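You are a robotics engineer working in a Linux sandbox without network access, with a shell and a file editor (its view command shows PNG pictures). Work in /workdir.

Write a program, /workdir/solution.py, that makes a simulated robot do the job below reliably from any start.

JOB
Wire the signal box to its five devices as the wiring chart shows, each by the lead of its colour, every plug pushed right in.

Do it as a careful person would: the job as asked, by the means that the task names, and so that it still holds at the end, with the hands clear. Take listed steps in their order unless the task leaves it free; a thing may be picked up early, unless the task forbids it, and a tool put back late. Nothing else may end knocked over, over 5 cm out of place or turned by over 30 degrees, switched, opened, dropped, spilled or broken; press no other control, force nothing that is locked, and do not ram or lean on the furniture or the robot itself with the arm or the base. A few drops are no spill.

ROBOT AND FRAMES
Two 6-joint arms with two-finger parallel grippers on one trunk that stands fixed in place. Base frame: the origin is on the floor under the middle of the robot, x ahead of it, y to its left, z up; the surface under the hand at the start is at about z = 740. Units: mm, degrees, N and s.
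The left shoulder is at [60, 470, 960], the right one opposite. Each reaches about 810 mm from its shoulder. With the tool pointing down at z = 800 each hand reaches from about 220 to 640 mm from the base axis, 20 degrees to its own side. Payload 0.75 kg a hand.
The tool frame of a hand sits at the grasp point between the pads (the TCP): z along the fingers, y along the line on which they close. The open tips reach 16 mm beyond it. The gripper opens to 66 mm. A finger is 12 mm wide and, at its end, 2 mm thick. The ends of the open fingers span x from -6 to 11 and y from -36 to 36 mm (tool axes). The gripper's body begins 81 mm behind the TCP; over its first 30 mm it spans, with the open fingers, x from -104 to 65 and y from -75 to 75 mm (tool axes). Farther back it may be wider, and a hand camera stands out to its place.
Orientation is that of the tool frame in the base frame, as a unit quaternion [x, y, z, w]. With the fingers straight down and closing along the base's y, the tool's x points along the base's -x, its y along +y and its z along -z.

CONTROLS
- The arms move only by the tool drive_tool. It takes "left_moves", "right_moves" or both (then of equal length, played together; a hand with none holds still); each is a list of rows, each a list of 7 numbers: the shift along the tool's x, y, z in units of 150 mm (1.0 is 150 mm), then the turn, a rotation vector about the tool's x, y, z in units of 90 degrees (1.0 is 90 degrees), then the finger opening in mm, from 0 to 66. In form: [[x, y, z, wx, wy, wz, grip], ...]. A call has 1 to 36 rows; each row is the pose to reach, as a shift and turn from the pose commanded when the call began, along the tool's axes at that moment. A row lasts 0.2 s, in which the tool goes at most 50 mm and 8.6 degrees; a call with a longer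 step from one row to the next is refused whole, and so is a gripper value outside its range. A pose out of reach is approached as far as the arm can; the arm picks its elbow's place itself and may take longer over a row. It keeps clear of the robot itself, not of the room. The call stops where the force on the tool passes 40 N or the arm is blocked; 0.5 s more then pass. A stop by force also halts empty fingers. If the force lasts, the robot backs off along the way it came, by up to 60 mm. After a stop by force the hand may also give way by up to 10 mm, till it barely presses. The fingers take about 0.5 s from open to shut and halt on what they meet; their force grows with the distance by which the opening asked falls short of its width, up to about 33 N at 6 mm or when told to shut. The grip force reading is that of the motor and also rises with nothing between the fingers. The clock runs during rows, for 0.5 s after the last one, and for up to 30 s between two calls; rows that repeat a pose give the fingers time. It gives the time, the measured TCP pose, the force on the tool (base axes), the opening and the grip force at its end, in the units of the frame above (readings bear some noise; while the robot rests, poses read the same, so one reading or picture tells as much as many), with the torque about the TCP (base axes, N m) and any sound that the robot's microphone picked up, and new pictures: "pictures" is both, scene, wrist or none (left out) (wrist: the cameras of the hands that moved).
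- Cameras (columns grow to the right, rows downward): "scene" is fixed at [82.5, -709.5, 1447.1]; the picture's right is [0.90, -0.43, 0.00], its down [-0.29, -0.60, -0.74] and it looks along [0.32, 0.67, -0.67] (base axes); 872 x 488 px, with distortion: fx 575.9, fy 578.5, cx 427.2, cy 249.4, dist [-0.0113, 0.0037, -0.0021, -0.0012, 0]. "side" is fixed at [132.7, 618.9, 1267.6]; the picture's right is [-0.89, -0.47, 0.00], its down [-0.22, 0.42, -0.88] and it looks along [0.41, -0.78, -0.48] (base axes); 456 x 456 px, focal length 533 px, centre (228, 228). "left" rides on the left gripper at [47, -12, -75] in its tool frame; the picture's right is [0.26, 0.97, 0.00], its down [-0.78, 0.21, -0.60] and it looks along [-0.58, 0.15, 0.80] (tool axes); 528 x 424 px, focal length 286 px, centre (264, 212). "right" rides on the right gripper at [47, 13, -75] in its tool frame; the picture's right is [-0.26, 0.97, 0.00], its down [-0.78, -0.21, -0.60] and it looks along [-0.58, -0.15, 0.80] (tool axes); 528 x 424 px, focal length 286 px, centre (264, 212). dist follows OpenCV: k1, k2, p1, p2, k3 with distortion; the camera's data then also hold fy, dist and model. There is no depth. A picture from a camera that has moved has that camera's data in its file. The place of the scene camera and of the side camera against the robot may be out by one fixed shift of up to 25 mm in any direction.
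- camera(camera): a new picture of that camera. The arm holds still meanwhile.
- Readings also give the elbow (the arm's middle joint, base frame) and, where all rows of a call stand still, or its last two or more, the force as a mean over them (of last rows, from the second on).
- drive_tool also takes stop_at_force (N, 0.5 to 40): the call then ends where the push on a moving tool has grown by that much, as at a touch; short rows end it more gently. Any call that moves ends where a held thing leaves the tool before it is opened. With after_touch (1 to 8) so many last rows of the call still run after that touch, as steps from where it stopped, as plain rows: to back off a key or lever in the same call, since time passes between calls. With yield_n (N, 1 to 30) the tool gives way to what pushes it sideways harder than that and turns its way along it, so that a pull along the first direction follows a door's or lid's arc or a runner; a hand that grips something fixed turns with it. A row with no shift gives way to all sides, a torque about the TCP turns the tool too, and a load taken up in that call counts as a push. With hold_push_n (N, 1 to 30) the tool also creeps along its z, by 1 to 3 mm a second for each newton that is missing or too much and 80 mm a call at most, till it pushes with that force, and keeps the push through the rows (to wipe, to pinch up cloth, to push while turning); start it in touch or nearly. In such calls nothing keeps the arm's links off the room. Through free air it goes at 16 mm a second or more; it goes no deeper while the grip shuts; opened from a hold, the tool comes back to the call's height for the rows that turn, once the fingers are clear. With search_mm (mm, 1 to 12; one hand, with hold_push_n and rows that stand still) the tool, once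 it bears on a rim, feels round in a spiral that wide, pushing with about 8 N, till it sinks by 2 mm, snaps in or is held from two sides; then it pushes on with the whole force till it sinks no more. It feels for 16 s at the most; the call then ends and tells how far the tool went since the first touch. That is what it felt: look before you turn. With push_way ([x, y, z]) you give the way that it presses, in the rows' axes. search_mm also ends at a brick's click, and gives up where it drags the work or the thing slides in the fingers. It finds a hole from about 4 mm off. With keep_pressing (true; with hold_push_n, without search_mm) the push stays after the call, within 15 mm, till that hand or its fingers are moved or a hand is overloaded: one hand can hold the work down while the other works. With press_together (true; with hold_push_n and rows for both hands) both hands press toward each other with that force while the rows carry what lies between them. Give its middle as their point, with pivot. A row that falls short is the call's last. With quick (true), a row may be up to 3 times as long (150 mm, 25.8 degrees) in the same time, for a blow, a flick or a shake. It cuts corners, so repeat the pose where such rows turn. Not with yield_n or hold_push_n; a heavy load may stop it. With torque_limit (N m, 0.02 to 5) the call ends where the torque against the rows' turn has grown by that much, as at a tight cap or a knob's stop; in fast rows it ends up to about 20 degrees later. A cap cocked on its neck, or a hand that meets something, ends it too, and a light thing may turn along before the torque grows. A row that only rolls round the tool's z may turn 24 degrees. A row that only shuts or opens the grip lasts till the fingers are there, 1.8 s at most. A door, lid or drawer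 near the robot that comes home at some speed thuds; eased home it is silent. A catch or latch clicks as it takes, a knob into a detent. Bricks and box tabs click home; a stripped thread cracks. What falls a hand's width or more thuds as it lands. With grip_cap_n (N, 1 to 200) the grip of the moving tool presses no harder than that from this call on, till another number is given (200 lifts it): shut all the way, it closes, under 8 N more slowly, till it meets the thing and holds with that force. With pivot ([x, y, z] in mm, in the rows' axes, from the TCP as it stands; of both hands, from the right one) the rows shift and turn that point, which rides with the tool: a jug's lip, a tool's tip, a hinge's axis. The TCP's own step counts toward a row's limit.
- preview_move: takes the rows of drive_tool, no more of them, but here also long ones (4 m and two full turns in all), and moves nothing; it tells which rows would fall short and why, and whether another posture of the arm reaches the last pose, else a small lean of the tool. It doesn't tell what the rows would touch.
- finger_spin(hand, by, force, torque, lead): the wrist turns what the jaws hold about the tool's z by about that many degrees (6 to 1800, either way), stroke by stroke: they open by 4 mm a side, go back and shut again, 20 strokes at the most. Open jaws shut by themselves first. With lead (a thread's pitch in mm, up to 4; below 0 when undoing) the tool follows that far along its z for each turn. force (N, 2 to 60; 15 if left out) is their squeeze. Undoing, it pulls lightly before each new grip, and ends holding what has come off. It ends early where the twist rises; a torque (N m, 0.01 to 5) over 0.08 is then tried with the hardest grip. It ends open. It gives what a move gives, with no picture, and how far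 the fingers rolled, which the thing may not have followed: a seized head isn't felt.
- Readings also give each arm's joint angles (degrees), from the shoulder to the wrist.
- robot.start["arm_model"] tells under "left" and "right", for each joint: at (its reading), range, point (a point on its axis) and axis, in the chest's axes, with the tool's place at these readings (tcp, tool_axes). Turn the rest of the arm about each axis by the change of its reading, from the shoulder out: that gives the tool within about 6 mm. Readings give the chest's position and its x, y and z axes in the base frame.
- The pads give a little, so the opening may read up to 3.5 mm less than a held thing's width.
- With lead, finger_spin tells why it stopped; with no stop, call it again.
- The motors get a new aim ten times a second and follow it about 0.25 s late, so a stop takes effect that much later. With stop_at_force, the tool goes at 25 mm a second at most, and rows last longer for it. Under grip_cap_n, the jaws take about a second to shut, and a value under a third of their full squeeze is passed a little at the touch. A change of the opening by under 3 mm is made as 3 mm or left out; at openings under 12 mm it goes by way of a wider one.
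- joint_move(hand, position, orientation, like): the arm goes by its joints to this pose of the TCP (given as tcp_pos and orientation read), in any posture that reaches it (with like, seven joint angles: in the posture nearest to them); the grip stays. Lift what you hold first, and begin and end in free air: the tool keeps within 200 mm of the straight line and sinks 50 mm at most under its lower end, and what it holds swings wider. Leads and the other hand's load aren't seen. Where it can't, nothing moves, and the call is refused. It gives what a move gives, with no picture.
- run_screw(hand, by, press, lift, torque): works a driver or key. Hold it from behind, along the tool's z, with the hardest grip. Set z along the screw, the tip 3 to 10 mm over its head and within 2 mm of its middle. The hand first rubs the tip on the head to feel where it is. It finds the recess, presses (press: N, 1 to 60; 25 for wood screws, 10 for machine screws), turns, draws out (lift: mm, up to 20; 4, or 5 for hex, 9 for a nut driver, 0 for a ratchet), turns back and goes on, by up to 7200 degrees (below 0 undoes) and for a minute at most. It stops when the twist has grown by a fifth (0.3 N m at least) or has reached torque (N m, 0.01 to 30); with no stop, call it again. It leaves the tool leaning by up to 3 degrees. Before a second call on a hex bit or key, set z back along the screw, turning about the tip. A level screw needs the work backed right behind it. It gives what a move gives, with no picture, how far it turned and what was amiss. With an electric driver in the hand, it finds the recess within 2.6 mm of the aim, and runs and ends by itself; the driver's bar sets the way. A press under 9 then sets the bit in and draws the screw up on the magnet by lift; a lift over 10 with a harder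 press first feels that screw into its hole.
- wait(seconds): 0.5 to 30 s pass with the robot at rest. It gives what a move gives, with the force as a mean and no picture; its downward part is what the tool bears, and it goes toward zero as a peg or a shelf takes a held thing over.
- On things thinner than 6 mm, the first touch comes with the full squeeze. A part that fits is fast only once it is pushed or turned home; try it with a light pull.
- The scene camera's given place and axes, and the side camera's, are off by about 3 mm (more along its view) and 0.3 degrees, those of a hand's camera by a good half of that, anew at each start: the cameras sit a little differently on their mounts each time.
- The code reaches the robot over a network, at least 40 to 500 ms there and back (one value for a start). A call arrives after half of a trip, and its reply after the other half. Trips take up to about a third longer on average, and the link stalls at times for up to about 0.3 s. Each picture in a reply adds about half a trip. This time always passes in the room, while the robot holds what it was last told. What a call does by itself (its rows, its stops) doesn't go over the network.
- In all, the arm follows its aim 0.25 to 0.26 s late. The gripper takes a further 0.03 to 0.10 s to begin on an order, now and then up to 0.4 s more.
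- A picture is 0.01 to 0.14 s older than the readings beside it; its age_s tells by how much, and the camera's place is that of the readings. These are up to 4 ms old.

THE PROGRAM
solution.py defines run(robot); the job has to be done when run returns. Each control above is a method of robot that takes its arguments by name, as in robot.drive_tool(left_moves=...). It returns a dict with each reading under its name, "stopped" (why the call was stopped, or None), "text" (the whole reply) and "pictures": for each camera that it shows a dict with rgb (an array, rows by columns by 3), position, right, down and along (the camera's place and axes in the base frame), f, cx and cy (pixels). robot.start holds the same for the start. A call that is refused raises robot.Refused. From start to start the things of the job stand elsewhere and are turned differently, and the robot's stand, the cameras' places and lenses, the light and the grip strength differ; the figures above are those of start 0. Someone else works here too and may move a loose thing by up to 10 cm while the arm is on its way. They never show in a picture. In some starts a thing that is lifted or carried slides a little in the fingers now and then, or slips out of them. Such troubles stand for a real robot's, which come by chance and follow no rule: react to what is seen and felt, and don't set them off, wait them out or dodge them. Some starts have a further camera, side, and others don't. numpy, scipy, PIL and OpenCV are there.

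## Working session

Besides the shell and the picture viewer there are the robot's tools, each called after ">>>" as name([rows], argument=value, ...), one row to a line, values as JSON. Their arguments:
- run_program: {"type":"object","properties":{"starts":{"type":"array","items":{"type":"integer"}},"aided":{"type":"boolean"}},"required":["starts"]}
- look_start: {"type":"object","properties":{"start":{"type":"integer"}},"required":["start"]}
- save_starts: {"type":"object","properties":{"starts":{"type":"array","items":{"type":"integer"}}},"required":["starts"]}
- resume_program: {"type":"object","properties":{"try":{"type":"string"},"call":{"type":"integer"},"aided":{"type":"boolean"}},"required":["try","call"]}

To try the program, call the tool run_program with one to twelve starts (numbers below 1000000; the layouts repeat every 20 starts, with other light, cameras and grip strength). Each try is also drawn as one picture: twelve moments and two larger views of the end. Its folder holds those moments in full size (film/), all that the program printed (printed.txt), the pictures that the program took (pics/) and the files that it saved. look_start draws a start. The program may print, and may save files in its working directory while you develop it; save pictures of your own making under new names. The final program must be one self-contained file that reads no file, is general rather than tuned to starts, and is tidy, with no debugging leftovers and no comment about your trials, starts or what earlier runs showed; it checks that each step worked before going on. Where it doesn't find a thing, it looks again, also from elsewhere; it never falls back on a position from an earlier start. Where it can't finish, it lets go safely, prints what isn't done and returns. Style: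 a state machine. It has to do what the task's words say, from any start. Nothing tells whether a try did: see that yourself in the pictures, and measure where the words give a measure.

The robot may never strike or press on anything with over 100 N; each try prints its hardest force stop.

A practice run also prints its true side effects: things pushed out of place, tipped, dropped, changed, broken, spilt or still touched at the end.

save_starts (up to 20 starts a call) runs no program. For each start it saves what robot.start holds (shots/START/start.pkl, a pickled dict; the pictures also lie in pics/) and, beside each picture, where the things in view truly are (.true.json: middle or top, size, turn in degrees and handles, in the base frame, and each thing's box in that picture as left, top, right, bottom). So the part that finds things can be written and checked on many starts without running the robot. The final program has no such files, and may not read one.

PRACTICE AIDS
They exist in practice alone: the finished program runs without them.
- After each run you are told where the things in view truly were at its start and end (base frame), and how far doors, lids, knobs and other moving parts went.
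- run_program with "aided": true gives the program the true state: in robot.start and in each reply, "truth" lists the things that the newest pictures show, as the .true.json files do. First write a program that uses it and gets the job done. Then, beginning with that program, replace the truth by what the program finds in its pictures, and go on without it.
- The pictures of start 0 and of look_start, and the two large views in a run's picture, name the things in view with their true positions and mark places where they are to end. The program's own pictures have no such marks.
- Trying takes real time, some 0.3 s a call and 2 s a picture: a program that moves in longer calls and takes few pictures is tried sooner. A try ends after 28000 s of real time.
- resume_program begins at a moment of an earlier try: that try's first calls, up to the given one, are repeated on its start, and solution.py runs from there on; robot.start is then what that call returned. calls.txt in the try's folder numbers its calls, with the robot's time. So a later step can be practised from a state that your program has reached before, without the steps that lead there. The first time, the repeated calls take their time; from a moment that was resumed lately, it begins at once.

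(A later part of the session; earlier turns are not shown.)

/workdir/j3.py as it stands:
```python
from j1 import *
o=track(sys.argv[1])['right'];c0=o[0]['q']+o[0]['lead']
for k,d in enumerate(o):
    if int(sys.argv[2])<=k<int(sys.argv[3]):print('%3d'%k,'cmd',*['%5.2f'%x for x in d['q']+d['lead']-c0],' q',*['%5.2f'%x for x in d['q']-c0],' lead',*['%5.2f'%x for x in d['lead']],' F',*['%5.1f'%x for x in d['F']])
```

```bash
cd /workdir && python j3.py 010_start14 0 170 2>&1 | cut -c1-170
```

```text
  0 cmd  0.00  0.00  0.00  0.00  0.00  0.00  q -0.03 -0.46  0.49 -0.26  0.29  0.23  lead  0.03  0.46 -0.49  0.26 -0.29 -0.23  F  -5.5  -5.1   3.3
  1 cmd  0.15 -0.00 -0.00 -0.00  0.00  0.00  q  0.11 -0.40  0.36 -0.40  0.31  0.34  lead  0.04  0.40 -0.36  0.39 -0.31 -0.34  F  -4.3  -4.2   1.2
  2 cmd  0.30 -0.00  0.00 -0.00  0.00  0.00  q  0.17 -0.40  0.33 -0.29  0.26  0.33  lead  0.13  0.39 -0.33  0.29 -0.26 -0.33  F  -4.2  -3.8   1.4
  3 cmd  0.45 -0.00  0.00 -0.00 -0.00  0.00  q  0.35 -0.36  0.27 -0.46  0.24  0.51  lead  0.10  0.36 -0.27  0.46 -0.25 -0.51  F  -4.9  -4.4   1.1
  4 cmd  0.60 -0.00  0.00 -0.00 -0.00  0.00  q  0.44 -0.37  0.20 -0.35  0.23  0.40  lead  0.16  0.37 -0.20  0.35 -0.23 -0.40  F  -5.3  -4.7   1.2
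  5 cmd  0.75  0.00 -0.00  0.00  0.00 -0.00  q  0.53 -0.27 -0.07 -0.30  0.40  0.29  lead  0.22  0.27  0.07  0.30 -0.40 -0.29  F  -5.6  -5.1   1.1
  6 cmd  0.60 -0.00  0.00 -0.00  0.00  0.00  q  0.56 -0.27 -0.07 -0.45  0.33  0.44  lead  0.04  0.27  0.07  0.45 -0.33 -0.44  F  -4.0  -3.2   1.2
  7 cmd  0.45 -0.00 -0.00 -0.00  0.00  0.00  q  0.56 -0.24 -0.10 -0.45  0.33  0.44  lead -0.11  0.23  0.10  0.45 -0.33 -0.44  F  -3.5  -2.6   1.3
  8 cmd  0.30 -0.00 -0.00 -0.00  0.00  0.00  q  0.49 -0.21 -0.12 -0.42  0.31  0.36  lead -0.19  0.21  0.12  0.42 -0.31 -0.35  F  -2.5  -1.8   1.6
  9 cmd  0.15 -0.00 -0.00 -0.00  0.00  0.00  q  0.26 -0.19 -0.12 -0.45  0.29  0.03  lead -0.11  0.19  0.12  0.45 -0.29 -0.03  F  -2.1  -1.2   1.8
 10 cmd -0.00 -0.00 -0.00  0.00  0.00 -0.00  q  0.14 -0.18 -0.11 -0.36  0.21  0.21  lead -0.14  0.18  0.11  0.36 -0.20 -0.21  F  -1.3  -0.4   1.4
 11 cmd -0.15 -0.00 -0.00 -0.00  0.00  0.00  q  0.06 -0.14 -0.16 -0.46  0.30  0.31  lead -0.21  0.14  0.16  0.46 -0.30 -0.31  F  -1.0  -0.4   1.2
 12 cmd -0.30 -0.00 -0.00  0.00  0.00 -0.00  q -0.21 -0.15 -0.07 -0.36 -0.07  0.26  lead -0.09  0.15  0.06  0.36  0.07 -0.26  F   0.8   1.4   1.6
 13 cmd -0.45  0.00 -0.00  0.00  0.00 -0.00  q -0.44 -0.11 -0.08 -0.26 -0.00 -0.05  lead -0.01  0.11  0.08  0.27  0.01  0.05  F   0.6   1.0   1.1
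 14 cmd -0.60  0.00 -0.00  0.00  0.00 -0.00  q -0.40 -0.10 -0.26 -0.39  0.69  0.09  lead -0.20  0.10  0.26  0.39 -0.69 -0.09  F  -5.6  -4.3   0.8
 15 cmd -0.75 -0.00 -0.00  0.00  0.00 -0.00  q -0.67 -0.14 -0.20 -0.23  0.55 -0.04  lead -0.08  0.14  0.19  0.23 -0.54  0.04  F  -4.3  -2.7   0.9
 16 cmd -0.60 -0.00 -0.00  0.00  0.00 -0.00  q -0.67 -0.13 -0.24 -0.22  0.58 -0.06  lead  0.07  0.13  0.24  0.22 -0.57  0.06  F  -3.7  -3.0   0.4
 17 cmd -0.45 -0.00  0.00  0.00  0.00  0.00  q -0.56 -0.13 -0.29 -0.25  0.67  0.18  lead  0.11  0.13  0.29  0.25 -0.66 -0.18  F  -4.0  -3.4   0.6
 18 cmd -0.30  0.00 -0.00  0.00  0.00 -0.00  q -0.58 -0.02 -0.47  0.19  0.75 -0.40  lead  0.28  0.02  0.47 -0.19 -0.75  0.40  F  -1.5  -1.1   1.3
 19 cmd -0.15  0.00 -0.00  0.00  0.00 -0.00  q -0.38 -0.04 -0.38  0.12  0.55 -0.35  lead  0.23  0.04  0.37 -0.11 -0.54  0.34  F  -0.1  -0.1   1.3
 20 cmd -0.00  0.00 -0.00  0.00  0.00 -0.00  q -0.18 -0.01 -0.42  0.06  0.61 -0.12  lead  0.18  0.01  0.42 -0.06 -0.61  0.12  F  -0.0  -0.6   1.4
 21 cmd -0.00  0.40 -0.00  0.00  0.00 -0.00  q -0.13 -0.03 -0.12 -0.25 -0.06  0.15  lead  0.13  0.43  0.12  0.25  0.06 -0.15  F   0.9   0.2   1.9
 22 cmd -0.00  0.80 -0.00  0.00  0.00 -0.00  q -0.10  0.21 -0.09 -0.29  0.03  0.22  lead  0.10  0.59  0.09  0.30 -0.03 -0.23  F  -1.0  -1.0   1.9
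 23 cmd -0.00  1.20 -0.00  0.00  0.00 -0.00  q -0.11  0.69 -0.22 -0.11  0.16  0.11  lead  0.11  0.51  0.22  0.11 -0.15 -0.12  F  -1.6  -1.3   1.4
 24 cmd -0.00  1.60 -0.00  0.00  0.00 -0.00  q -0.13  1.08 -0.18 -0.06  0.14  0.10  lead  0.13  0.52  0.17  0.06 -0.14 -0.11  F  -2.1  -1.3   2.1
 25 cmd -0.00  2.00 -0.00  0.00  0.00 -0.00  q -0.13  1.54 -0.14 -0.07  0.07  0.18  lead  0.13  0.46  0.14  0.07 -0.06 -0.18  F  -1.9  -1.0   1.5
 26 cmd -0.00  1.60 -0.00 -0.00  0.00  0.00  q -0.09  1.60 -0.27 -0.25  0.50  0.40  lead  0.09 -0.00  0.27  0.25 -0.49 -0.40  F  -2.2  -1.4   1.1
 27 cmd -0.00  1.20 -0.00  0.00  0.00 -0.00  q -0.07  1.55 -0.18 -0.27  0.25  0.12  lead  0.07 -0.35  0.18  0.27 -0.25 -0.12  F  -1.5  -1.3   0.2
 28 cmd -0.00  0.80 -0.00  0.00  0.00 -0.00  q -0.09  1.51 -0.04  0.03  0.11 -0.43  lead  0.08 -0.70  0.04 -0.02 -0.11  0.42  F  -1.8  -1.1  -0.8
 29 cmd -0.00  0.40 -0.00  0.00  0.00 -0.00  q -0.10  1.51 -0.25 -0.20  0.33 -0.10  lead  0.10 -1.11  0.25  0.20 -0.33  0.10  F  -0.3  -0.5  -1.3
 30 cmd -0.00  0.00 -0.00  0.00  0.00 -0.00  q -0.07  1.48 -0.25 -0.46  0.39  0.22  lead  0.07 -1.48  0.24  0.46 -0.39 -0.22  F   3.6   2.1  -2.1
 31 cmd -0.00 -0.40 -0.00  0.00  0.00 -0.00  q -0.09  1.47 -0.27 -0.41  0.58  0.13  lead  0.09 -1.87  0.27  0.42 -0.58 -0.13  F   0.3  -0.1  -3.7
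 32 cmd -0.00 -0.80 -0.00  0.00  0.00 -0.00  q -0.09  1.21 -0.20 -0.18  0.45  0.20  lead  0.09 -2.01  0.20  0.18 -0.45 -0.20  F   2.9   2.1  -3.9
 33 cmd -0.00 -1.20 -0.00  0.00  0.00 -0.00  q -0.11  0.81 -0.40  0.03  0.33 -0.48  lead  0.11 -2.01  0.40 -0.03 -0.33  0.48  F   4.3   3.9  -3.4
 34 cmd -0.00 -1.60 -0.00  0.00  0.00 -0.00  q -0.12  0.47 -0.26 -0.41  0.19  0.28  lead  0.12 -2.07  0.26  0.41 -0.19 -0.28  F   3.2   2.3  -4.0
 35 cmd -0.00 -2.00 -0.00  0.00  0.00 -0.00  q -0.08  0.21 -0.26 -0.21  0.36  0.13  lead  0.08 -2.21  0.26  0.22 -0.35 -0.14  F   2.0   2.3  -4.0
 36 cmd -0.00 -1.60 -0.00  0.00  0.00 -0.00  q -0.10  0.11 -0.25 -0.26  0.12  0.29  lead  0.10 -1.71  0.25  0.27 -0.12 -0.29  F   4.9   3.5  -2.7
 37 cmd -0.00 -1.20 -0.00  0.00  0.00 -0.00  q -0.09  0.07 -0.17 -0.44  0.02  0.55  lead  0.09 -1.27  0.17  0.44 -0.02 -0.55  F   4.0   2.8  -1.8
 38 cmd -0.00 -0.80 -0.00  0.00  0.00 -0.00  q -0.10  0.12 -0.21 -0.06  0.11 -0.20  lead  0.10 -0.92  0.21  0.07 -0.10  0.20  F   3.5   2.9  -0.7
 39 cmd -0.00 -0.40 -0.00  0.00  0.00 -0.00  q -0.12  0.10 -0.10 -0.50 -0.05  0.12  lead  0.12 -0.50  0.10  0.50  0.05 -0.12  F   3.5   2.3  -0.3
 40 cmd -0.00  0.00 -0.00  0.00  0.00 -0.00  q -0.06  0.08 -0.01 -0.56 -0.08  0.35  lead  0.06 -0.08  0.01  0.57  0.08 -0.35  F   0.6   0.5   0.2
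 41 cmd -0.00 -0.00  0.25  0.00  0.00 -0.00  q -0.09  0.08 -0.04 -0.47  0.27  0.20  lead  0.09 -0.08  0.29  0.47 -0.26 -0.20  F  -0.8  -0.6   0.3
 42 cmd -0.00 -0.00  0.50  0.00  0.00 -0.00  q -0.13  0.14  0.11 -0.37  0.27  0.00  lead  0.13 -0.14  0.39  0.37 -0.26 -0.00  F   2.8   2.2   1.0
 43 cmd -0.00  0.00  0.75  0.00  0.00 -0.00  q -0.06  0.12  0.50 -0.61  0.36  0.38  lead  0.06 -0.12  0.25  0.61 -0.36 -0.38  F   0.3   0.4   0.8
 44 cmd -0.00  0.00  1.00  0.00  0.00 -0.00  q -0.10  0.12  0.79 -0.53  0.14  0.24  lead  0.10 -0.12  0.20  0.54 -0.14 -0.24  F   2.5   1.7   0.6
 45 cmd -0.00  0.00  1.25  0.00  0.00 -0.00  q -0.09  0.12  1.25 -0.56 -0.06  0.34  lead  0.09 -0.12  0.00  0.56  0.06 -0.34  F   3.2   2.6   1.1
 46 cmd  0.00 -0.00  1.00  0.00  0.00 -0.00  q -0.14  0.12  1.24 -0.17  0.01  0.12  lead  0.14 -0.12 -0.25  0.17 -0.01 -0.13  F  -2.7  -2.1  -0.3
 47 cmd -0.00  0.00  0.75  0.00  0.00 -0.00  q -0.18  0.14  0.89  0.12  0.37 -0.32  lead  0.18 -0.13 -0.15 -0.12 -0.37  0.32  F  -4.7  -3.6  -0.3
 48 cmd -0.00  0.00  0.50  0.00  0.00 -0.00  q -0.17  0.13  0.78  0.27  0.40 -0.43  lead  0.17 -0.13 -0.28 -0.27 -0.39  0.42  F  -4.4  -3.1  -0.2
 49 cmd -0.00  0.00  0.25  0.00  0.00 -0.00  q -0.10  0.17  0.67 -0.51  0.40  0.41  lead  0.10 -0.17 -0.42  0.52 -0.40 -0.41  F  -3.8  -3.4  -0.5
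 50 cmd -0.00  0.00 -0.00  0.00  0.00 -0.00  q -0.10  0.15  0.17 -0.48  0.63  0.18  lead  0.10 -0.15 -0.18  0.48 -0.62 -0.19  F  -4.6  -3.9  -0.6
 51 cmd -0.00  0.00 -0.25  0.00  0.00 -0.00  q -0.09  0.12  0.07 -0.39  0.20  0.17  lead  0.09 -0.12 -0.32  0.40 -0.19 -0.18  F  -2.5  -1.7   0.5
 52 cmd -0.00  0.00 -0.50  0.00  0.00 -0.00  q -0.06  0.15 -0.12 -0.50  0.30  0.36  lead  0.06 -0.15 -0.38  0.50 -0.30 -0.36  F  -4.3  -3.3  -0.6
 53 cmd -0.00  0.00 -0.75  0.00  0.00 -0.00  q -0.10  0.17 -0.28 -0.52  0.11  0.47  lead  0.10 -0.17 -0.47  0.52 -0.10 -0.47  F  -1.2  -1.1   0.3
 54 cmd -0.00  0.00 -1.00  0.00  0.00 -0.00  q -0.08  0.14 -0.56 -0.48  0.10  0.54  lead  0.08 -0.14 -0.44  0.48 -0.10 -0.54  F  -4.3  -3.6  -0.2
 55 cmd -0.00  0.00 -1.25  0.00  0.00 -0.00  q -0.10  0.16 -0.89 -0.14  0.39 -0.25  lead  0.10 -0.16 -0.36  0.14 -0.39  0.25  F  -4.0  -3.0  -0.5
 56 cmd -0.00 -0.00 -1.00  0.00  0.00 -0.00  q -0.09  0.15 -0.89 -0.18  0.09 -0.18  lead  0.09 -0.15 -0.11  0.18 -0.09  0.17  F  -1.1  -0.1   0.5
 57 cmd -0.00  0.00 -0.75  0.00  0.00 -0.00  q -0.11  0.17 -0.93 -0.28  0.19 -0.14  lead  0.11 -0.17  0.18  0.28 -0.19  0.14  F   0.0  -0.4   0.3
 58 cmd -0.00  0.00 -0.50  0.00  0.00 -0.00  q -0.07  0.16 -0.80 -0.45  0.17  0.03  lead  0.07 -0.16  0.30  0.45 -0.17 -0.03  F   2.8   2.2   1.1
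 59 cmd -0.00 -0.00 -0.25  0.00  0.00 -0.00  q -0.12  0.16 -0.68 -0.32  0.28 -0.10  lead  0.12 -0.16  0.43  0.32 -0.27  0.10  F   0.9   0.1   0.2
 60 cmd -0.00 -0.00 -0.00  0.00  0.00  0.00  q -0.07  0.18 -0.40 -0.42  0.34  0.15  lead  0.07 -0.18  0.40  0.42 -0.34 -0.15  F   2.9   2.0   0.9
 61 cmd -0.00  0.00 -0.00  0.30  0.00 -0.00  q -0.09  0.17 -0.18 -0.23  0.14  0.05  lead  0.09 -0.17  0.18  0.53 -0.14 -0.05  F   3.1   2.5   0.9
 62 cmd -0.00  0.00 -0.00  0.60  0.00 -0.00  q -0.07  0.16 -0.15  0.21  0.13 -0.00  lead  0.07 -0.16  0.15  0.39 -0.13  0.00  F   1.9   1.2   0.4
 63 cmd -0.00 -0.00 -0.00  0.90  0.00  0.00  q -0.05  0.20 -0.22  0.29  0.27  0.30  lead  0.05 -0.20  0.22  0.61 -0.27 -0.30  F   0.1  -0.3   0.0
 64 cmd -0.00  0.00 -0.00  1.20  0.00 -0.00  q -0.06  0.23 -0.19  0.77  0.21  0.08  lead  0.06 -0.22  0.18  0.43 -0.21 -0.08  F   1.0   1.1   0.5
 65 cmd -0.00  0.00 -0.00  1.50  0.00 -0.00  q -0.10  0.17 -0.07  1.10  0.06 -0.05  lead  0.10 -0.17  0.06  0.40 -0.05  0.05  F   1.0   1.2   0.6
 66 cmd -0.00  0.00 -0.00  1.20  0.00 -0.00  q -0.10  0.16 -0.03  1.07  0.05  0.10  lead  0.10 -0.16  0.03  0.13 -0.04 -0.10  F   0.9   0.7   0.4
 67 cmd -0.00  0.00 -0.00  0.90  0.00 -0.00  q -0.08  0.22 -0.14  0.49  0.17  0.27  lead  0.08 -0.22  0.14  0.41 -0.17 -0.27  F  -1.0  -0.4   0.3
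 68 cmd -0.00  0.00 -0.00  0.60  0.00 -0.00  q -0.09  0.21 -0.12  0.53  0.13 -0.00  lead  0.09 -0.21  0.11  0.07 -0.13 -0.00  F  -1.6  -1.4   0.4
 69 cmd -0.00  0.00 -0.00  0.30  0.00 -0.00  q -0.10  0.20 -0.10  0.55  0.11 -0.14  lead  0.10 -0.20  0.10 -0.25 -0.11  0.13  F  -1.3  -1.0   0.0
 70 cmd -0.00  0.00 -0.00  0.00  0.00 -0.00  q -0.10  0.18 -0.05 -0.53  0.02  0.28  lead  0.10 -0.18  0.04  0.53 -0.02 -0.28  F   0.3  -0.6   0.5
 71 cmd -0.00  0.00 -0.00 -0.30  0.00 -0.00  q -0.09  0.19 -0.06 -0.53  0.03  0.29  lead  0.09 -0.19  0.06  0.23 -0.03 -0.29  F  -2.0  -1.0   0.1
 72 cmd -0.00  0.00 -0.00 -0.60  0.00 -0.00  q -0.08  0.22 -0.12 -0.58  0.09 -0.03  lead  0.08 -0.22  0.11 -0.02 -0.09  0.03  F  -1.0  -1.0   0.2
 73 cmd -0.00  0.00 -0.00 -0.90  0.00 -0.00  q -0.09  0.21 -0.10 -0.58  0.08 -0.04  lead  0.09 -0.21  0.10 -0.32 -0.08  0.03  F  -0.9  -0.4   0.6
 74 cmd -0.00  0.00 -0.00 -1.20  0.00 -0.00  q -0.07  0.24 -0.09 -1.62  0.11  0.13  lead  0.07 -0.24  0.09  0.43 -0.11 -0.13  F   0.2  -0.5   0.9
 75 cmd -0.00  0.00 -0.00 -1.50  0.00 -0.00  q -0.07  0.23 -0.07 -1.63  0.10  0.14  lead  0.07 -0.23  0.07  0.13 -0.10 -0.14  F   0.2  -0.2   0.2
 76 cmd -0.00  0.00 -0.00 -1.20  0.00 -0.00  q -0.07  0.24 -0.07 -1.64  0.09  0.15  lead  0.06 -0.24  0.07  0.44 -0.09 -0.15  F   0.1  -0.1   0.0
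 77 cmd -0.00  0.00 -0.00 -0.90  0.00 -0.00  q -0.09  0.27 -0.19 -1.21  0.22 -0.20  lead  0.09 -0.27  0.19  0.31 -0.22  0.20  F  -1.4  -0.8   0.1
 78 cmd -0.00  0.00 -0.00 -0.60  0.00 -0.00  q -0.08  0.25 -0.13 -1.17  0.15  0.14  lead  0.08 -0.25  0.13  0.58 -0.15 -0.15  F   0.1  -0.2  -0.3
 79 cmd -0.00  0.00 -0.00 -0.30  0.00 -0.00  q -0.07  0.27 -0.18 -1.16  0.35  0.23  lead  0.07 -0.27  0.18  0.86 -0.35 -0.23  F  -0.3  -0.5  -0.6
 80 cmd -0.00 -0.00 -0.00  0.00  0.00 -0.01  q -0.07  0.29 -0.16 -0.19  0.28 -0.31  lead  0.06 -0.29  0.16  0.19 -0.28  0.30  F   1.1   1.5   0.2
 81 cmd -0.00 -0.00 -0.00  0.00  0.25 -0.00  q -0.12  0.24 -0.11 -0.34  0.40  0.07  lead  0.12 -0.24  0.10  0.34 -0.15 -0.07  F  -1.7  -1.2   0.1
 82 cmd -0.00  0.00 -0.00  0.00  0.50 -0.00  q -0.15  0.24 -0.11 -0.35  0.41  0.17  lead  0.15 -0.24  0.11  0.35  0.09 -0.17  F   1.4   0.9   0.5
 83 cmd -0.00 -0.00 -0.00  0.00  0.75 -0.01  q -0.16  0.30 -0.06 -0.36  0.46  0.18  lead  0.15 -0.30  0.06  0.37  0.29 -0.18  F   3.1   2.5   0.5
 84 cmd -0.00 -0.00 -0.00  0.00  1.00 -0.00  q -0.10  0.30 -0.04 -0.42  1.05  0.31  lead  0.10 -0.30  0.04  0.42 -0.05 -0.31  F   0.5   0.1  -0.2
 85 cmd -0.00  0.00 -0.00  0.00  1.25 -0.00  q -0.15  0.23  0.12 -0.31  0.86  0.10  lead  0.15 -0.23 -0.12  0.31  0.40 -0.11  F   0.6   0.7  -0.3
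 86 cmd -0.00 -0.00 -0.00  0.00  1.00 -0.00  q -0.14  0.27  0.04 -0.26  1.04 -0.07  lead  0.14 -0.27 -0.04  0.26 -0.04  0.06  F  -1.0  -0.4  -0.6
 87 cmd -0.00 -0.00 -0.00  0.00  0.75 -0.00  q -0.13  0.28  0.02 -0.30  0.90  0.10  lead  0.13 -0.28 -0.02  0.30 -0.15 -0.10  F  -0.0   0.4   0.3
 88 cmd -0.00  0.00 -0.00  0.00  0.50 -0.00  q -0.12  0.29  0.01 -0.30  0.91  0.11  lead  0.12 -0.29 -0.01  0.30 -0.41 -0.11  F  -1.5  -0.7   0.0
 89 cmd -0.00  0.00 -0.00  0.00  0.25 -0.00  q -0.14  0.28  0.00 -0.19  0.85  0.14  lead  0.14 -0.28 -0.00  0.20 -0.60 -0.14  F  -2.9  -1.7  -0.1
 90 cmd -0.00 -0.00 -0.00  0.00  0.00 -0.00  q -0.14  0.24  0.07 -0.31 -0.01  0.12  lead  0.14 -0.24 -0.07  0.32  0.01 -0.12  F   2.4   1.2   0.5
 91 cmd -0.00  0.00 -0.00  0.00 -0.25 -0.00  q -0.14  0.24  0.07 -0.31 -0.01  0.12  lead  0.14 -0.23 -0.07  0.32 -0.24 -0.12  F  -0.8  -0.1   0.4
 92 cmd -0.00  0.00 -0.00  0.00 -0.50 -0.00  q -0.13  0.25  0.02 -0.30  0.02  0.10  lead  0.13 -0.25 -0.03  0.30 -0.52 -0.11  F  -2.1  -1.7   0.4
 93 cmd  0.00 -0.00  0.00  0.00 -0.75 -0.00  q -0.17  0.24  0.03 -0.45 -0.60  0.49  lead  0.17 -0.24 -0.03  0.45 -0.15 -0.49  F   0.7   0.8   0.6
 94 cmd -0.00 -0.00 -0.00  0.00 -1.00 -0.00  q -0.13  0.27 -0.03 -0.30 -0.69  0.20  lead  0.13 -0.27  0.03  0.30 -0.31 -0.20  F   0.5   0.4   0.2
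 95 cmd -0.00  0.00 -0.00  0.00 -1.25 -0.00  q -0.11  0.29 -0.07 -0.30 -0.67  0.21  lead  0.11 -0.29  0.06  0.30 -0.58 -0.22  F  -3.1  -1.9   0.1
 96 cmd -0.00 -0.00 -0.00  0.00 -1.00 -0.00  q -0.15  0.29 -0.11 -0.16 -0.72  0.07  lead  0.15 -0.29  0.11  0.16 -0.28 -0.07  F  -0.5   0.2   0.5
 97 cmd -0.00 -0.00 -0.00  0.00 -0.75 -0.00  q -0.10  0.30 -0.11 -0.36 -0.40  0.10  lead  0.10 -0.30  0.11  0.36 -0.35 -0.10  F  -1.9  -2.2   0.0
 98 cmd -0.00 -0.00 -0.00  0.00 -0.50 -0.00  q -0.11  0.30 -0.13 -0.34 -0.38  0.08  lead  0.11 -0.30  0.13  0.35 -0.12 -0.08  F  -0.6  -0.7   0.6
 99 cmd -0.00 -0.00 -0.00  0.00 -0.25 -0.00  q -0.12  0.30 -0.14 -0.41 -0.12  0.08  lead  0.12 -0.30  0.14  0.41 -0.12 -0.09  F  -1.2  -1.6   0.4
100 cmd -0.00  0.00 -0.00  0.00  0.00 -0.00  q -0.12  0.30 -0.14 -0.41 -0.12  0.08  lead  0.12 -0.30  0.14  0.41  0.13 -0.09  F  -0.1  -0.3  -0.4
101 cmd -0.00  0.00 -0.00  0.00  0.00  0.30  q -0.13  0.27 -0.13 -0.14  0.06 -0.03  lead  0.13 -0.27  0.13  0.14 -0.06  0.33  F  -1.1  -0.7  -0.2
102 cmd -0.00  0.00 -0.00  0.01  0.00  0.59  q -0.14  0.28 -0.15 -0.15  0.08  0.08  lead  0.14 -0.28  0.15  0.15 -0.08  0.52  F  -0.8  -0.5  -0.2
103 cmd -0.00 -0.00 -0.00  0.01  0.00  0.89  q -0.19  0.28 -0.17  0.18  0.20  0.26  lead  0.18 -0.28  0.17 -0.17 -0.20  0.64  F   0.5   0.1  -0.3
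104 cmd -0.00 -0.00 -0.00  0.01  0.00  1.19  q -0.14  0.30 -0.21  0.06  0.32  0.37  lead  0.14 -0.30  0.21 -0.05 -0.32  0.82  F  -0.3  -0.3  -0.1
105 cmd -0.00  0.00 -0.00  0.01  0.00  1.49  q -0.15  0.29 -0.13  0.03  0.08  1.00  lead  0.15 -0.29  0.13 -0.02 -0.08  0.49  F   2.1   2.1   0.5
106 cmd -0.00 -0.00 -0.00  0.00  0.00  1.20  q -0.16  0.28  0.01 -0.02 -0.04  1.05  lead  0.16 -0.28 -0.01  0.02  0.04  0.14  F   3.5   2.7   0.3
107 cmd -0.00 -0.00 -0.00  0.00  0.00  0.90  q -0.12  0.29  0.03 -0.11  0.18  1.02  lead  0.12 -0.29 -0.03  0.11 -0.18 -0.12  F  -1.0  -1.4  -0.1
108 cmd  0.00 -0.00  0.00  0.00  0.00  0.60  q -0.16  0.35 -0.05 -0.32  0.18  1.00  lead  0.16 -0.35  0.05  0.32 -0.18 -0.40  F   2.4   1.9   0.4
109 cmd -0.00  0.00 -0.00  0.00  0.00  0.30  q -0.16  0.32  0.02 -0.32  0.12  0.89  lead  0.16 -0.32 -0.03  0.32 -0.12 -0.60  F   2.3   1.8   0.5
110 cmd -0.00  0.00 -0.00  0.00  0.00 -0.00  q -0.16  0.32 -0.03 -0.12  0.39 -0.10  lead  0.16 -0.32  0.03  0.12 -0.39  0.10  F  -3.6  -3.5  -0.6
111 cmd -0.00  0.00 -0.00  0.00  0.00 -0.30  q -0.17  0.32 -0.09 -0.07  0.42 -0.27  lead  0.17 -0.32  0.09  0.08 -0.42 -0.04  F  -2.1  -1.1  -0.4
112 cmd -0.00  0.00 -0.00  0.00  0.00 -0.60  q -0.14  0.32 -0.05 -0.46  0.32 -0.07  lead  0.14 -0.32  0.05  0.46 -0.32 -0.54  F   0.1   0.3   0.1
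113 cmd -0.00  0.00 -0.00  0.00  0.00 -0.90  q -0.14  0.32 -0.05 -0.46  0.32 -0.07  lead  0.14 -0.32  0.05  0.46 -0.32 -0.84  F   0.3   0.1   0.1
114 cmd  0.00 -0.00  0.00  0.00 -0.00 -1.20  q -0.13  0.28  0.02 -0.63  0.06 -0.60  lead  0.13 -0.28 -0.02  0.63 -0.06 -0.60  F   1.0   1.3   0.6
115 cmd -0.00 -0.00 -0.00  0.00  0.00 -1.50  q -0.15  0.31 -0.06  0.01  0.15 -1.66  lead  0.15 -0.31  0.06 -0.00 -0.15  0.15  F  -0.7  -0.1   0.1
116 cmd -0.00 -0.00 -0.00  0.01  0.00 -1.21  q -0.16  0.32 -0.08  0.01  0.16 -1.67  lead  0.16 -0.32  0.08 -0.01 -0.16  0.47  F  -0.9   0.0  -0.0
117 cmd -0.00 -0.00 -0.00  0.01  0.00 -0.91  q -0.14  0.34 -0.11 -0.07  0.24 -1.15  lead  0.14 -0.34  0.11  0.07 -0.24  0.24  F   0.1   0.6   0.1
118 cmd -0.00 -0.00 -0.00  0.01  0.00 -0.61  q -0.15  0.28  0.00 -0.12  0.04 -0.97  lead  0.15 -0.28 -0.00  0.13 -0.04  0.37  F  -0.4  -0.3  -0.3
119 cmd -0.00 -0.00 -0.00  0.00  0.00 -0.30  q -0.16  0.29 -0.02 -0.08  0.02 -0.54  lead  0.16 -0.29  0.02  0.09 -0.02  0.24  F  -0.3  -0.6   0.1
120 cmd -0.00 -0.00 -0.00  0.01  0.00 -0.01  q -0.16  0.28 -0.02 -0.08  0.03 -0.55  lead  0.16 -0.28  0.02  0.08 -0.03  0.55  F  -0.3  -0.3  -0.5
121 cmd  0.16 -0.83 -0.92 -0.48  0.50  0.41  q -0.20  0.22 -0.47 -0.08  0.50 -0.24  lead  0.36 -1.05 -0.45 -0.40  0.01  0.65  F  -2.0  -1.8  -2.6
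122 cmd  0.13  0.83  0.08  0.44  0.51 -0.50  q -0.14  0.39 -0.18 -0.01  0.61 -0.42  lead  0.27  0.43  0.27  0.45 -0.10 -0.08  F   0.3   0.1   1.5
123 cmd  0.43 -1.68  0.46 -0.32  0.58  0.04  q  0.01  0.16  0.12 -0.25  0.70 -0.46  lead  0.42 -1.84  0.33 -0.07 -0.12  0.50  F   5.6   4.4  -2.9
124 cmd -0.24 -0.28 -0.95 -0.37  0.27  0.14  q -0.21  0.07 -0.18 -0.87  0.38  0.21  lead -0.03 -0.35 -0.76  0.50 -0.11 -0.07  F  -3.2  -1.7  -0.9
125 cmd  0.14 -0.42  0.99  0.48  0.30  0.15  q -0.24  0.12  0.48  0.28  0.43  0.04  lead  0.37 -0.54  0.51  0.21 -0.13  0.10  F   3.0   2.2   0.1
126 cmd  0.23 -0.40 -0.73  0.22  0.04 -0.19  q -0.01  0.16 -0.22  0.05  0.34 -0.22  lead  0.24 -0.56 -0.51  0.17 -0.30  0.03  F  -2.4  -2.3  -0.7
127 cmd -0.02  1.40  0.87 -0.14  0.12 -0.18  q -0.00  1.01  0.54 -0.82  0.10  0.38  lead -0.02  0.39  0.32  0.68  0.02 -0.56  F   0.8   0.3   2.2
128 cmd  0.11 -0.58 -0.22  0.39 -0.43  0.12  q -0.01  1.07  0.18 -0.36 -0.42  0.32  lead  0.12 -1.66 -0.40  0.75 -0.02 -0.20  F  -1.1  -1.0  -2.1
129 cmd -0.50  1.20  0.57 -0.26  0.60 -0.44  q -0.16  1.05  0.16 -0.86  0.55  0.15  lead -0.34  0.15  0.41  0.60  0.05 -0.59  F  -1.4  -0.6   1.5
130 cmd -0.20 -1.26 -0.10  0.30 -0.43 -0.45  q -0.16  1.04 -0.52 -0.25  0.41 -0.10  lead -0.04 -2.30  0.42  0.55 -0.84 -0.35  F  -0.2  -0.8  -3.1
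131 cmd -0.11 -1.08 -0.82  0.08 -0.32  0.17  q -0.09  1.00 -0.86 -0.18 -0.10  0.06  lead -0.02 -2.09  0.04  0.26 -0.22  0.11  F   1.0   1.3  -3.6
132 cmd -0.36  1.59 -0.27 -0.39  0.21  0.43  q -0.35  1.39 -0.66 -0.51  0.14  0.42  lead -0.01  0.20  0.39  0.12  0.07  0.01  F  -0.3   0.2   1.9
133 cmd -0.07  1.64 -0.00 -0.07  0.19  0.49  q -0.33  1.42 -0.49 -0.50  0.27  0.32  lead  0.26  0.22  0.49  0.43 -0.07  0.18  F   0.8   0.6   1.3
134 cmd  0.54 -0.14  0.51 -0.00  0.05  0.28  q  0.39  1.39 -0.16 -0.40  0.19  0.66  lead  0.14 -1.53  0.67  0.40 -0.14 -0.38  F   4.7   3.4  -1.6
135 cmd -0.10  0.84  0.42  0.43 -0.61  0.23  q  0.15  1.36 -0.11 -0.32 -0.09  0.87  lead -0.25 -0.52  0.53  0.76 -0.53 -0.64  F   2.6   2.1   0.3
136 cmd  0.51  1.69 -0.97  0.37  0.77  0.45  q  0.24  1.37 -0.67 -0.10  0.80  0.74  lead  0.27  0.32 -0.30  0.46 -0.03 -0.28  F  -5.4  -4.5   0.6
137 cmd -0.42  1.70  0.78  0.32 -0.03 -0.27  q -0.39  1.41  0.28 -0.04  0.25  0.13  lead -0.03  0.30  0.50  0.37 -0.28 -0.40  F   0.0   0.7   1.6
138 cmd  0.36  1.53 -0.47  0.04 -0.09  0.43  q  0.12  1.44 -0.25 -0.07  0.32  0.37  lead  0.24  0.09 -0.22  0.11 -0.41  0.06  F  -4.5  -3.7   1.0
139 cmd -0.55  0.84  0.23 -0.47  0.35 -0.49  q -0.65  1.48 -0.26 -0.34  0.29 -0.79  lead  0.10 -0.64  0.49 -0.13  0.06  0.30  F   2.5   2.4  -0.5
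140 cmd  0.31  0.05  0.86 -0.43  0.55 -0.44  q  0.05  1.42  0.19 -0.50  0.68 -0.56  lead  0.26 -1.37  0.67  0.07 -0.14  0.13  F   4.9   3.0  -2.1
141 cmd -0.19 -0.25  0.93  0.06 -0.38 -0.26  q -0.13  1.43  0.41 -0.23  0.37 -0.51  lead -0.06 -1.68  0.52  0.29 -0.75  0.25  F   3.7   3.3  -2.6
142 cmd  0.47 -0.99 -0.75 -0.21  0.14  0.05  q  0.32  0.85 -0.45 -0.62  0.29  0.29  lead  0.15 -1.84 -0.31  0.41 -0.15 -0.24  F   1.5   1.0  -3.6
143 cmd  0.37  0.22 -0.43 -0.08  0.51  0.12  q  0.32  0.86 -0.48 -0.48  0.38  0.18  lead  0.05 -0.64  0.06  0.39  0.13 -0.06  F   2.4   2.3  -0.4
144 cmd  0.55 -0.47  0.10  0.10  0.56 -0.36  q  0.26  0.79 -0.12 -0.09  0.27 -0.46  lead  0.29 -1.26  0.23  0.18  0.29  0.10  F   4.8   3.7  -2.1
145 cmd -0.11  1.48 -0.91  0.32 -0.13  0.33  q -0.03  1.16 -0.84 -0.04  0.29  0.57  lead -0.08  0.32 -0.07  0.36 -0.43 -0.24  F  -5.2  -3.8   1.4
146 cmd -0.59 -0.49 -0.85  0.16 -0.36  0.20  q -0.61  1.10 -0.84 -0.14 -0.10  0.23  lead  0.02 -1.59 -0.01  0.30 -0.26 -0.03  F   3.1   2.6  -1.8
147 cmd  0.53 -1.34  0.73 -0.44 -0.19 -0.07  q  0.25  0.56  0.39 -0.47  0.05  0.09  lead  0.28 -1.90  0.34  0.04 -0.24 -0.17  F   6.7   5.1  -2.9
148 cmd -0.01  1.72  0.55 -0.19 -0.37  0.36  q  0.01  1.29  0.49 -0.51 -0.07  0.11  lead -0.03  0.42  0.06  0.32 -0.29  0.25  F  -2.3  -1.2   1.9
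149 cmd  0.46  0.04 -0.31  0.50 -0.29 -0.32  q  0.23  1.32  0.24 -0.16 -0.07  0.05  lead  0.23 -1.28 -0.56  0.65 -0.22 -0.37  F  -1.5  -2.0  -1.5
150 cmd  0.46  1.13  0.33  0.46  0.68  0.25  q  0.31  1.27  0.34 -0.33  0.21  0.68  lead  0.15 -0.15 -0.01  0.79  0.47 -0.44  F   1.4   0.9   0.2
151 cmd  0.43 -0.91 -0.72  0.17  0.35 -0.34  q  0.44  1.10 -0.30 -0.57  0.50  0.39  lead -0.00 -2.01 -0.42  0.75 -0.16 -0.73  F  -0.5  -0.5  -4.1
152 cmd -0.13  1.48  0.12  0.08 -0.49  0.02  q  0.11  1.11 -0.27 -0.64 -0.06  0.54  lead -0.23  0.37  0.39  0.72 -0.43 -0.51  F   1.3   1.6   1.9
153 cmd  0.03 -1.48  0.96  0.07 -0.79  0.27  q  0.08  0.40  0.55 -0.34 -0.26  0.46  lead -0.05 -1.87  0.41  0.41 -0.52 -0.19  F   6.4   4.9  -2.8
154 cmd  0.57  0.32 -0.36 -0.31  0.28 -0.31  q  0.56  0.35  0.26 -1.13  0.07  0.71  lead  0.01 -0.03 -0.63  0.82  0.21 -1.01  F  -3.7  -3.2  -0.5
155 cmd  0.09  0.37  0.92 -0.43  0.00  0.24  q  0.43  0.41  0.83 -1.26  0.11  0.96  lead -0.33 -0.04  0.09  0.84 -0.11 -0.72  F   2.0   2.0   1.4
156 cmd -0.39 -0.40 -0.88  0.23 -0.66 -0.11  q  0.01  0.38 -0.53 -0.59 -0.15  0.66  lead -0.39 -0.78 -0.35  0.82 -0.51 -0.76  F  -3.1  -2.4  -0.8
157 cmd  0.45 -0.10  0.82  0.27  0.67 -0.38  q  0.45  0.40  0.14 -0.34  1.00  0.26  lead -0.01 -0.50  0.68  0.61 -0.33 -0.64  F   2.4   1.9  -0.2
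158 cmd -0.51 -1.55  0.74  0.14 -0.00 -0.34  q -0.37  0.28  0.36 -0.00  0.41 -0.24  lead -0.14 -1.83  0.37  0.14 -0.42 -0.10  F   5.3   4.6  -2.7
159 cmd  0.21 -0.65  0.42 -0.04  0.01  0.29  q  0.06  0.27  0.38 -0.31  0.31  0.53  lead  0.15 -0.92  0.04  0.27 -0.29 -0.25  F   3.0   2.1  -1.9
160 cmd -0.49  0.28 -0.61  0.31 -0.02  0.49  q -0.34  0.25 -0.23  0.03  0.25  0.77  lead -0.15  0.03 -0.38  0.28 -0.27 -0.29  F  -4.3  -2.6  -0.3
161 cmd -0.49  0.28 -0.61  0.31 -0.02  0.49  q -0.36  0.29 -0.34  0.07  0.32  0.71  lead -0.13 -0.00 -0.27  0.24 -0.33 -0.22  F  -3.1  -2.0   0.1
162 cmd -0.49  0.28 -0.61  0.31 -0.02  0.49  q -0.44  0.25 -0.32  0.19  0.24  0.67  lead -0.05  0.03 -0.28  0.12 -0.26 -0.18  F  -3.0  -1.7  -0.0
163 cmd -0.49  0.28 -0.61  0.31 -0.02  0.49  q -0.42  0.25 -0.33  0.05  0.19  0.79  lead -0.07  0.04 -0.28  0.25 -0.20 -0.30  F  -2.4  -1.6   0.2
164 cmd -0.49  0.28 -0.61  0.31 -0.02  0.49  q -0.44  0.26 -0.38  0.07  0.21  0.75  lead -0.05  0.02 -0.23  0.24 -0.23 -0.26  F  -1.9  -1.1   0.1
165 cmd -0.49  0.28 -0.61  0.31 -0.02  0.49  q -0.42  0.29 -0.48  0.10  0.29  0.73  lead -0.07 -0.01 -0.13  0.21 -0.30 -0.25  F  -1.7  -1.0   0.5
166 cmd -0.49  0.28 -0.61  0.31 -0.02  0.49  q -0.48  0.27 -0.46  0.23  0.19  0.60  lead -0.01  0.02 -0.15  0.08 -0.20 -0.11  F  -1.3  -0.8   0.4
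```

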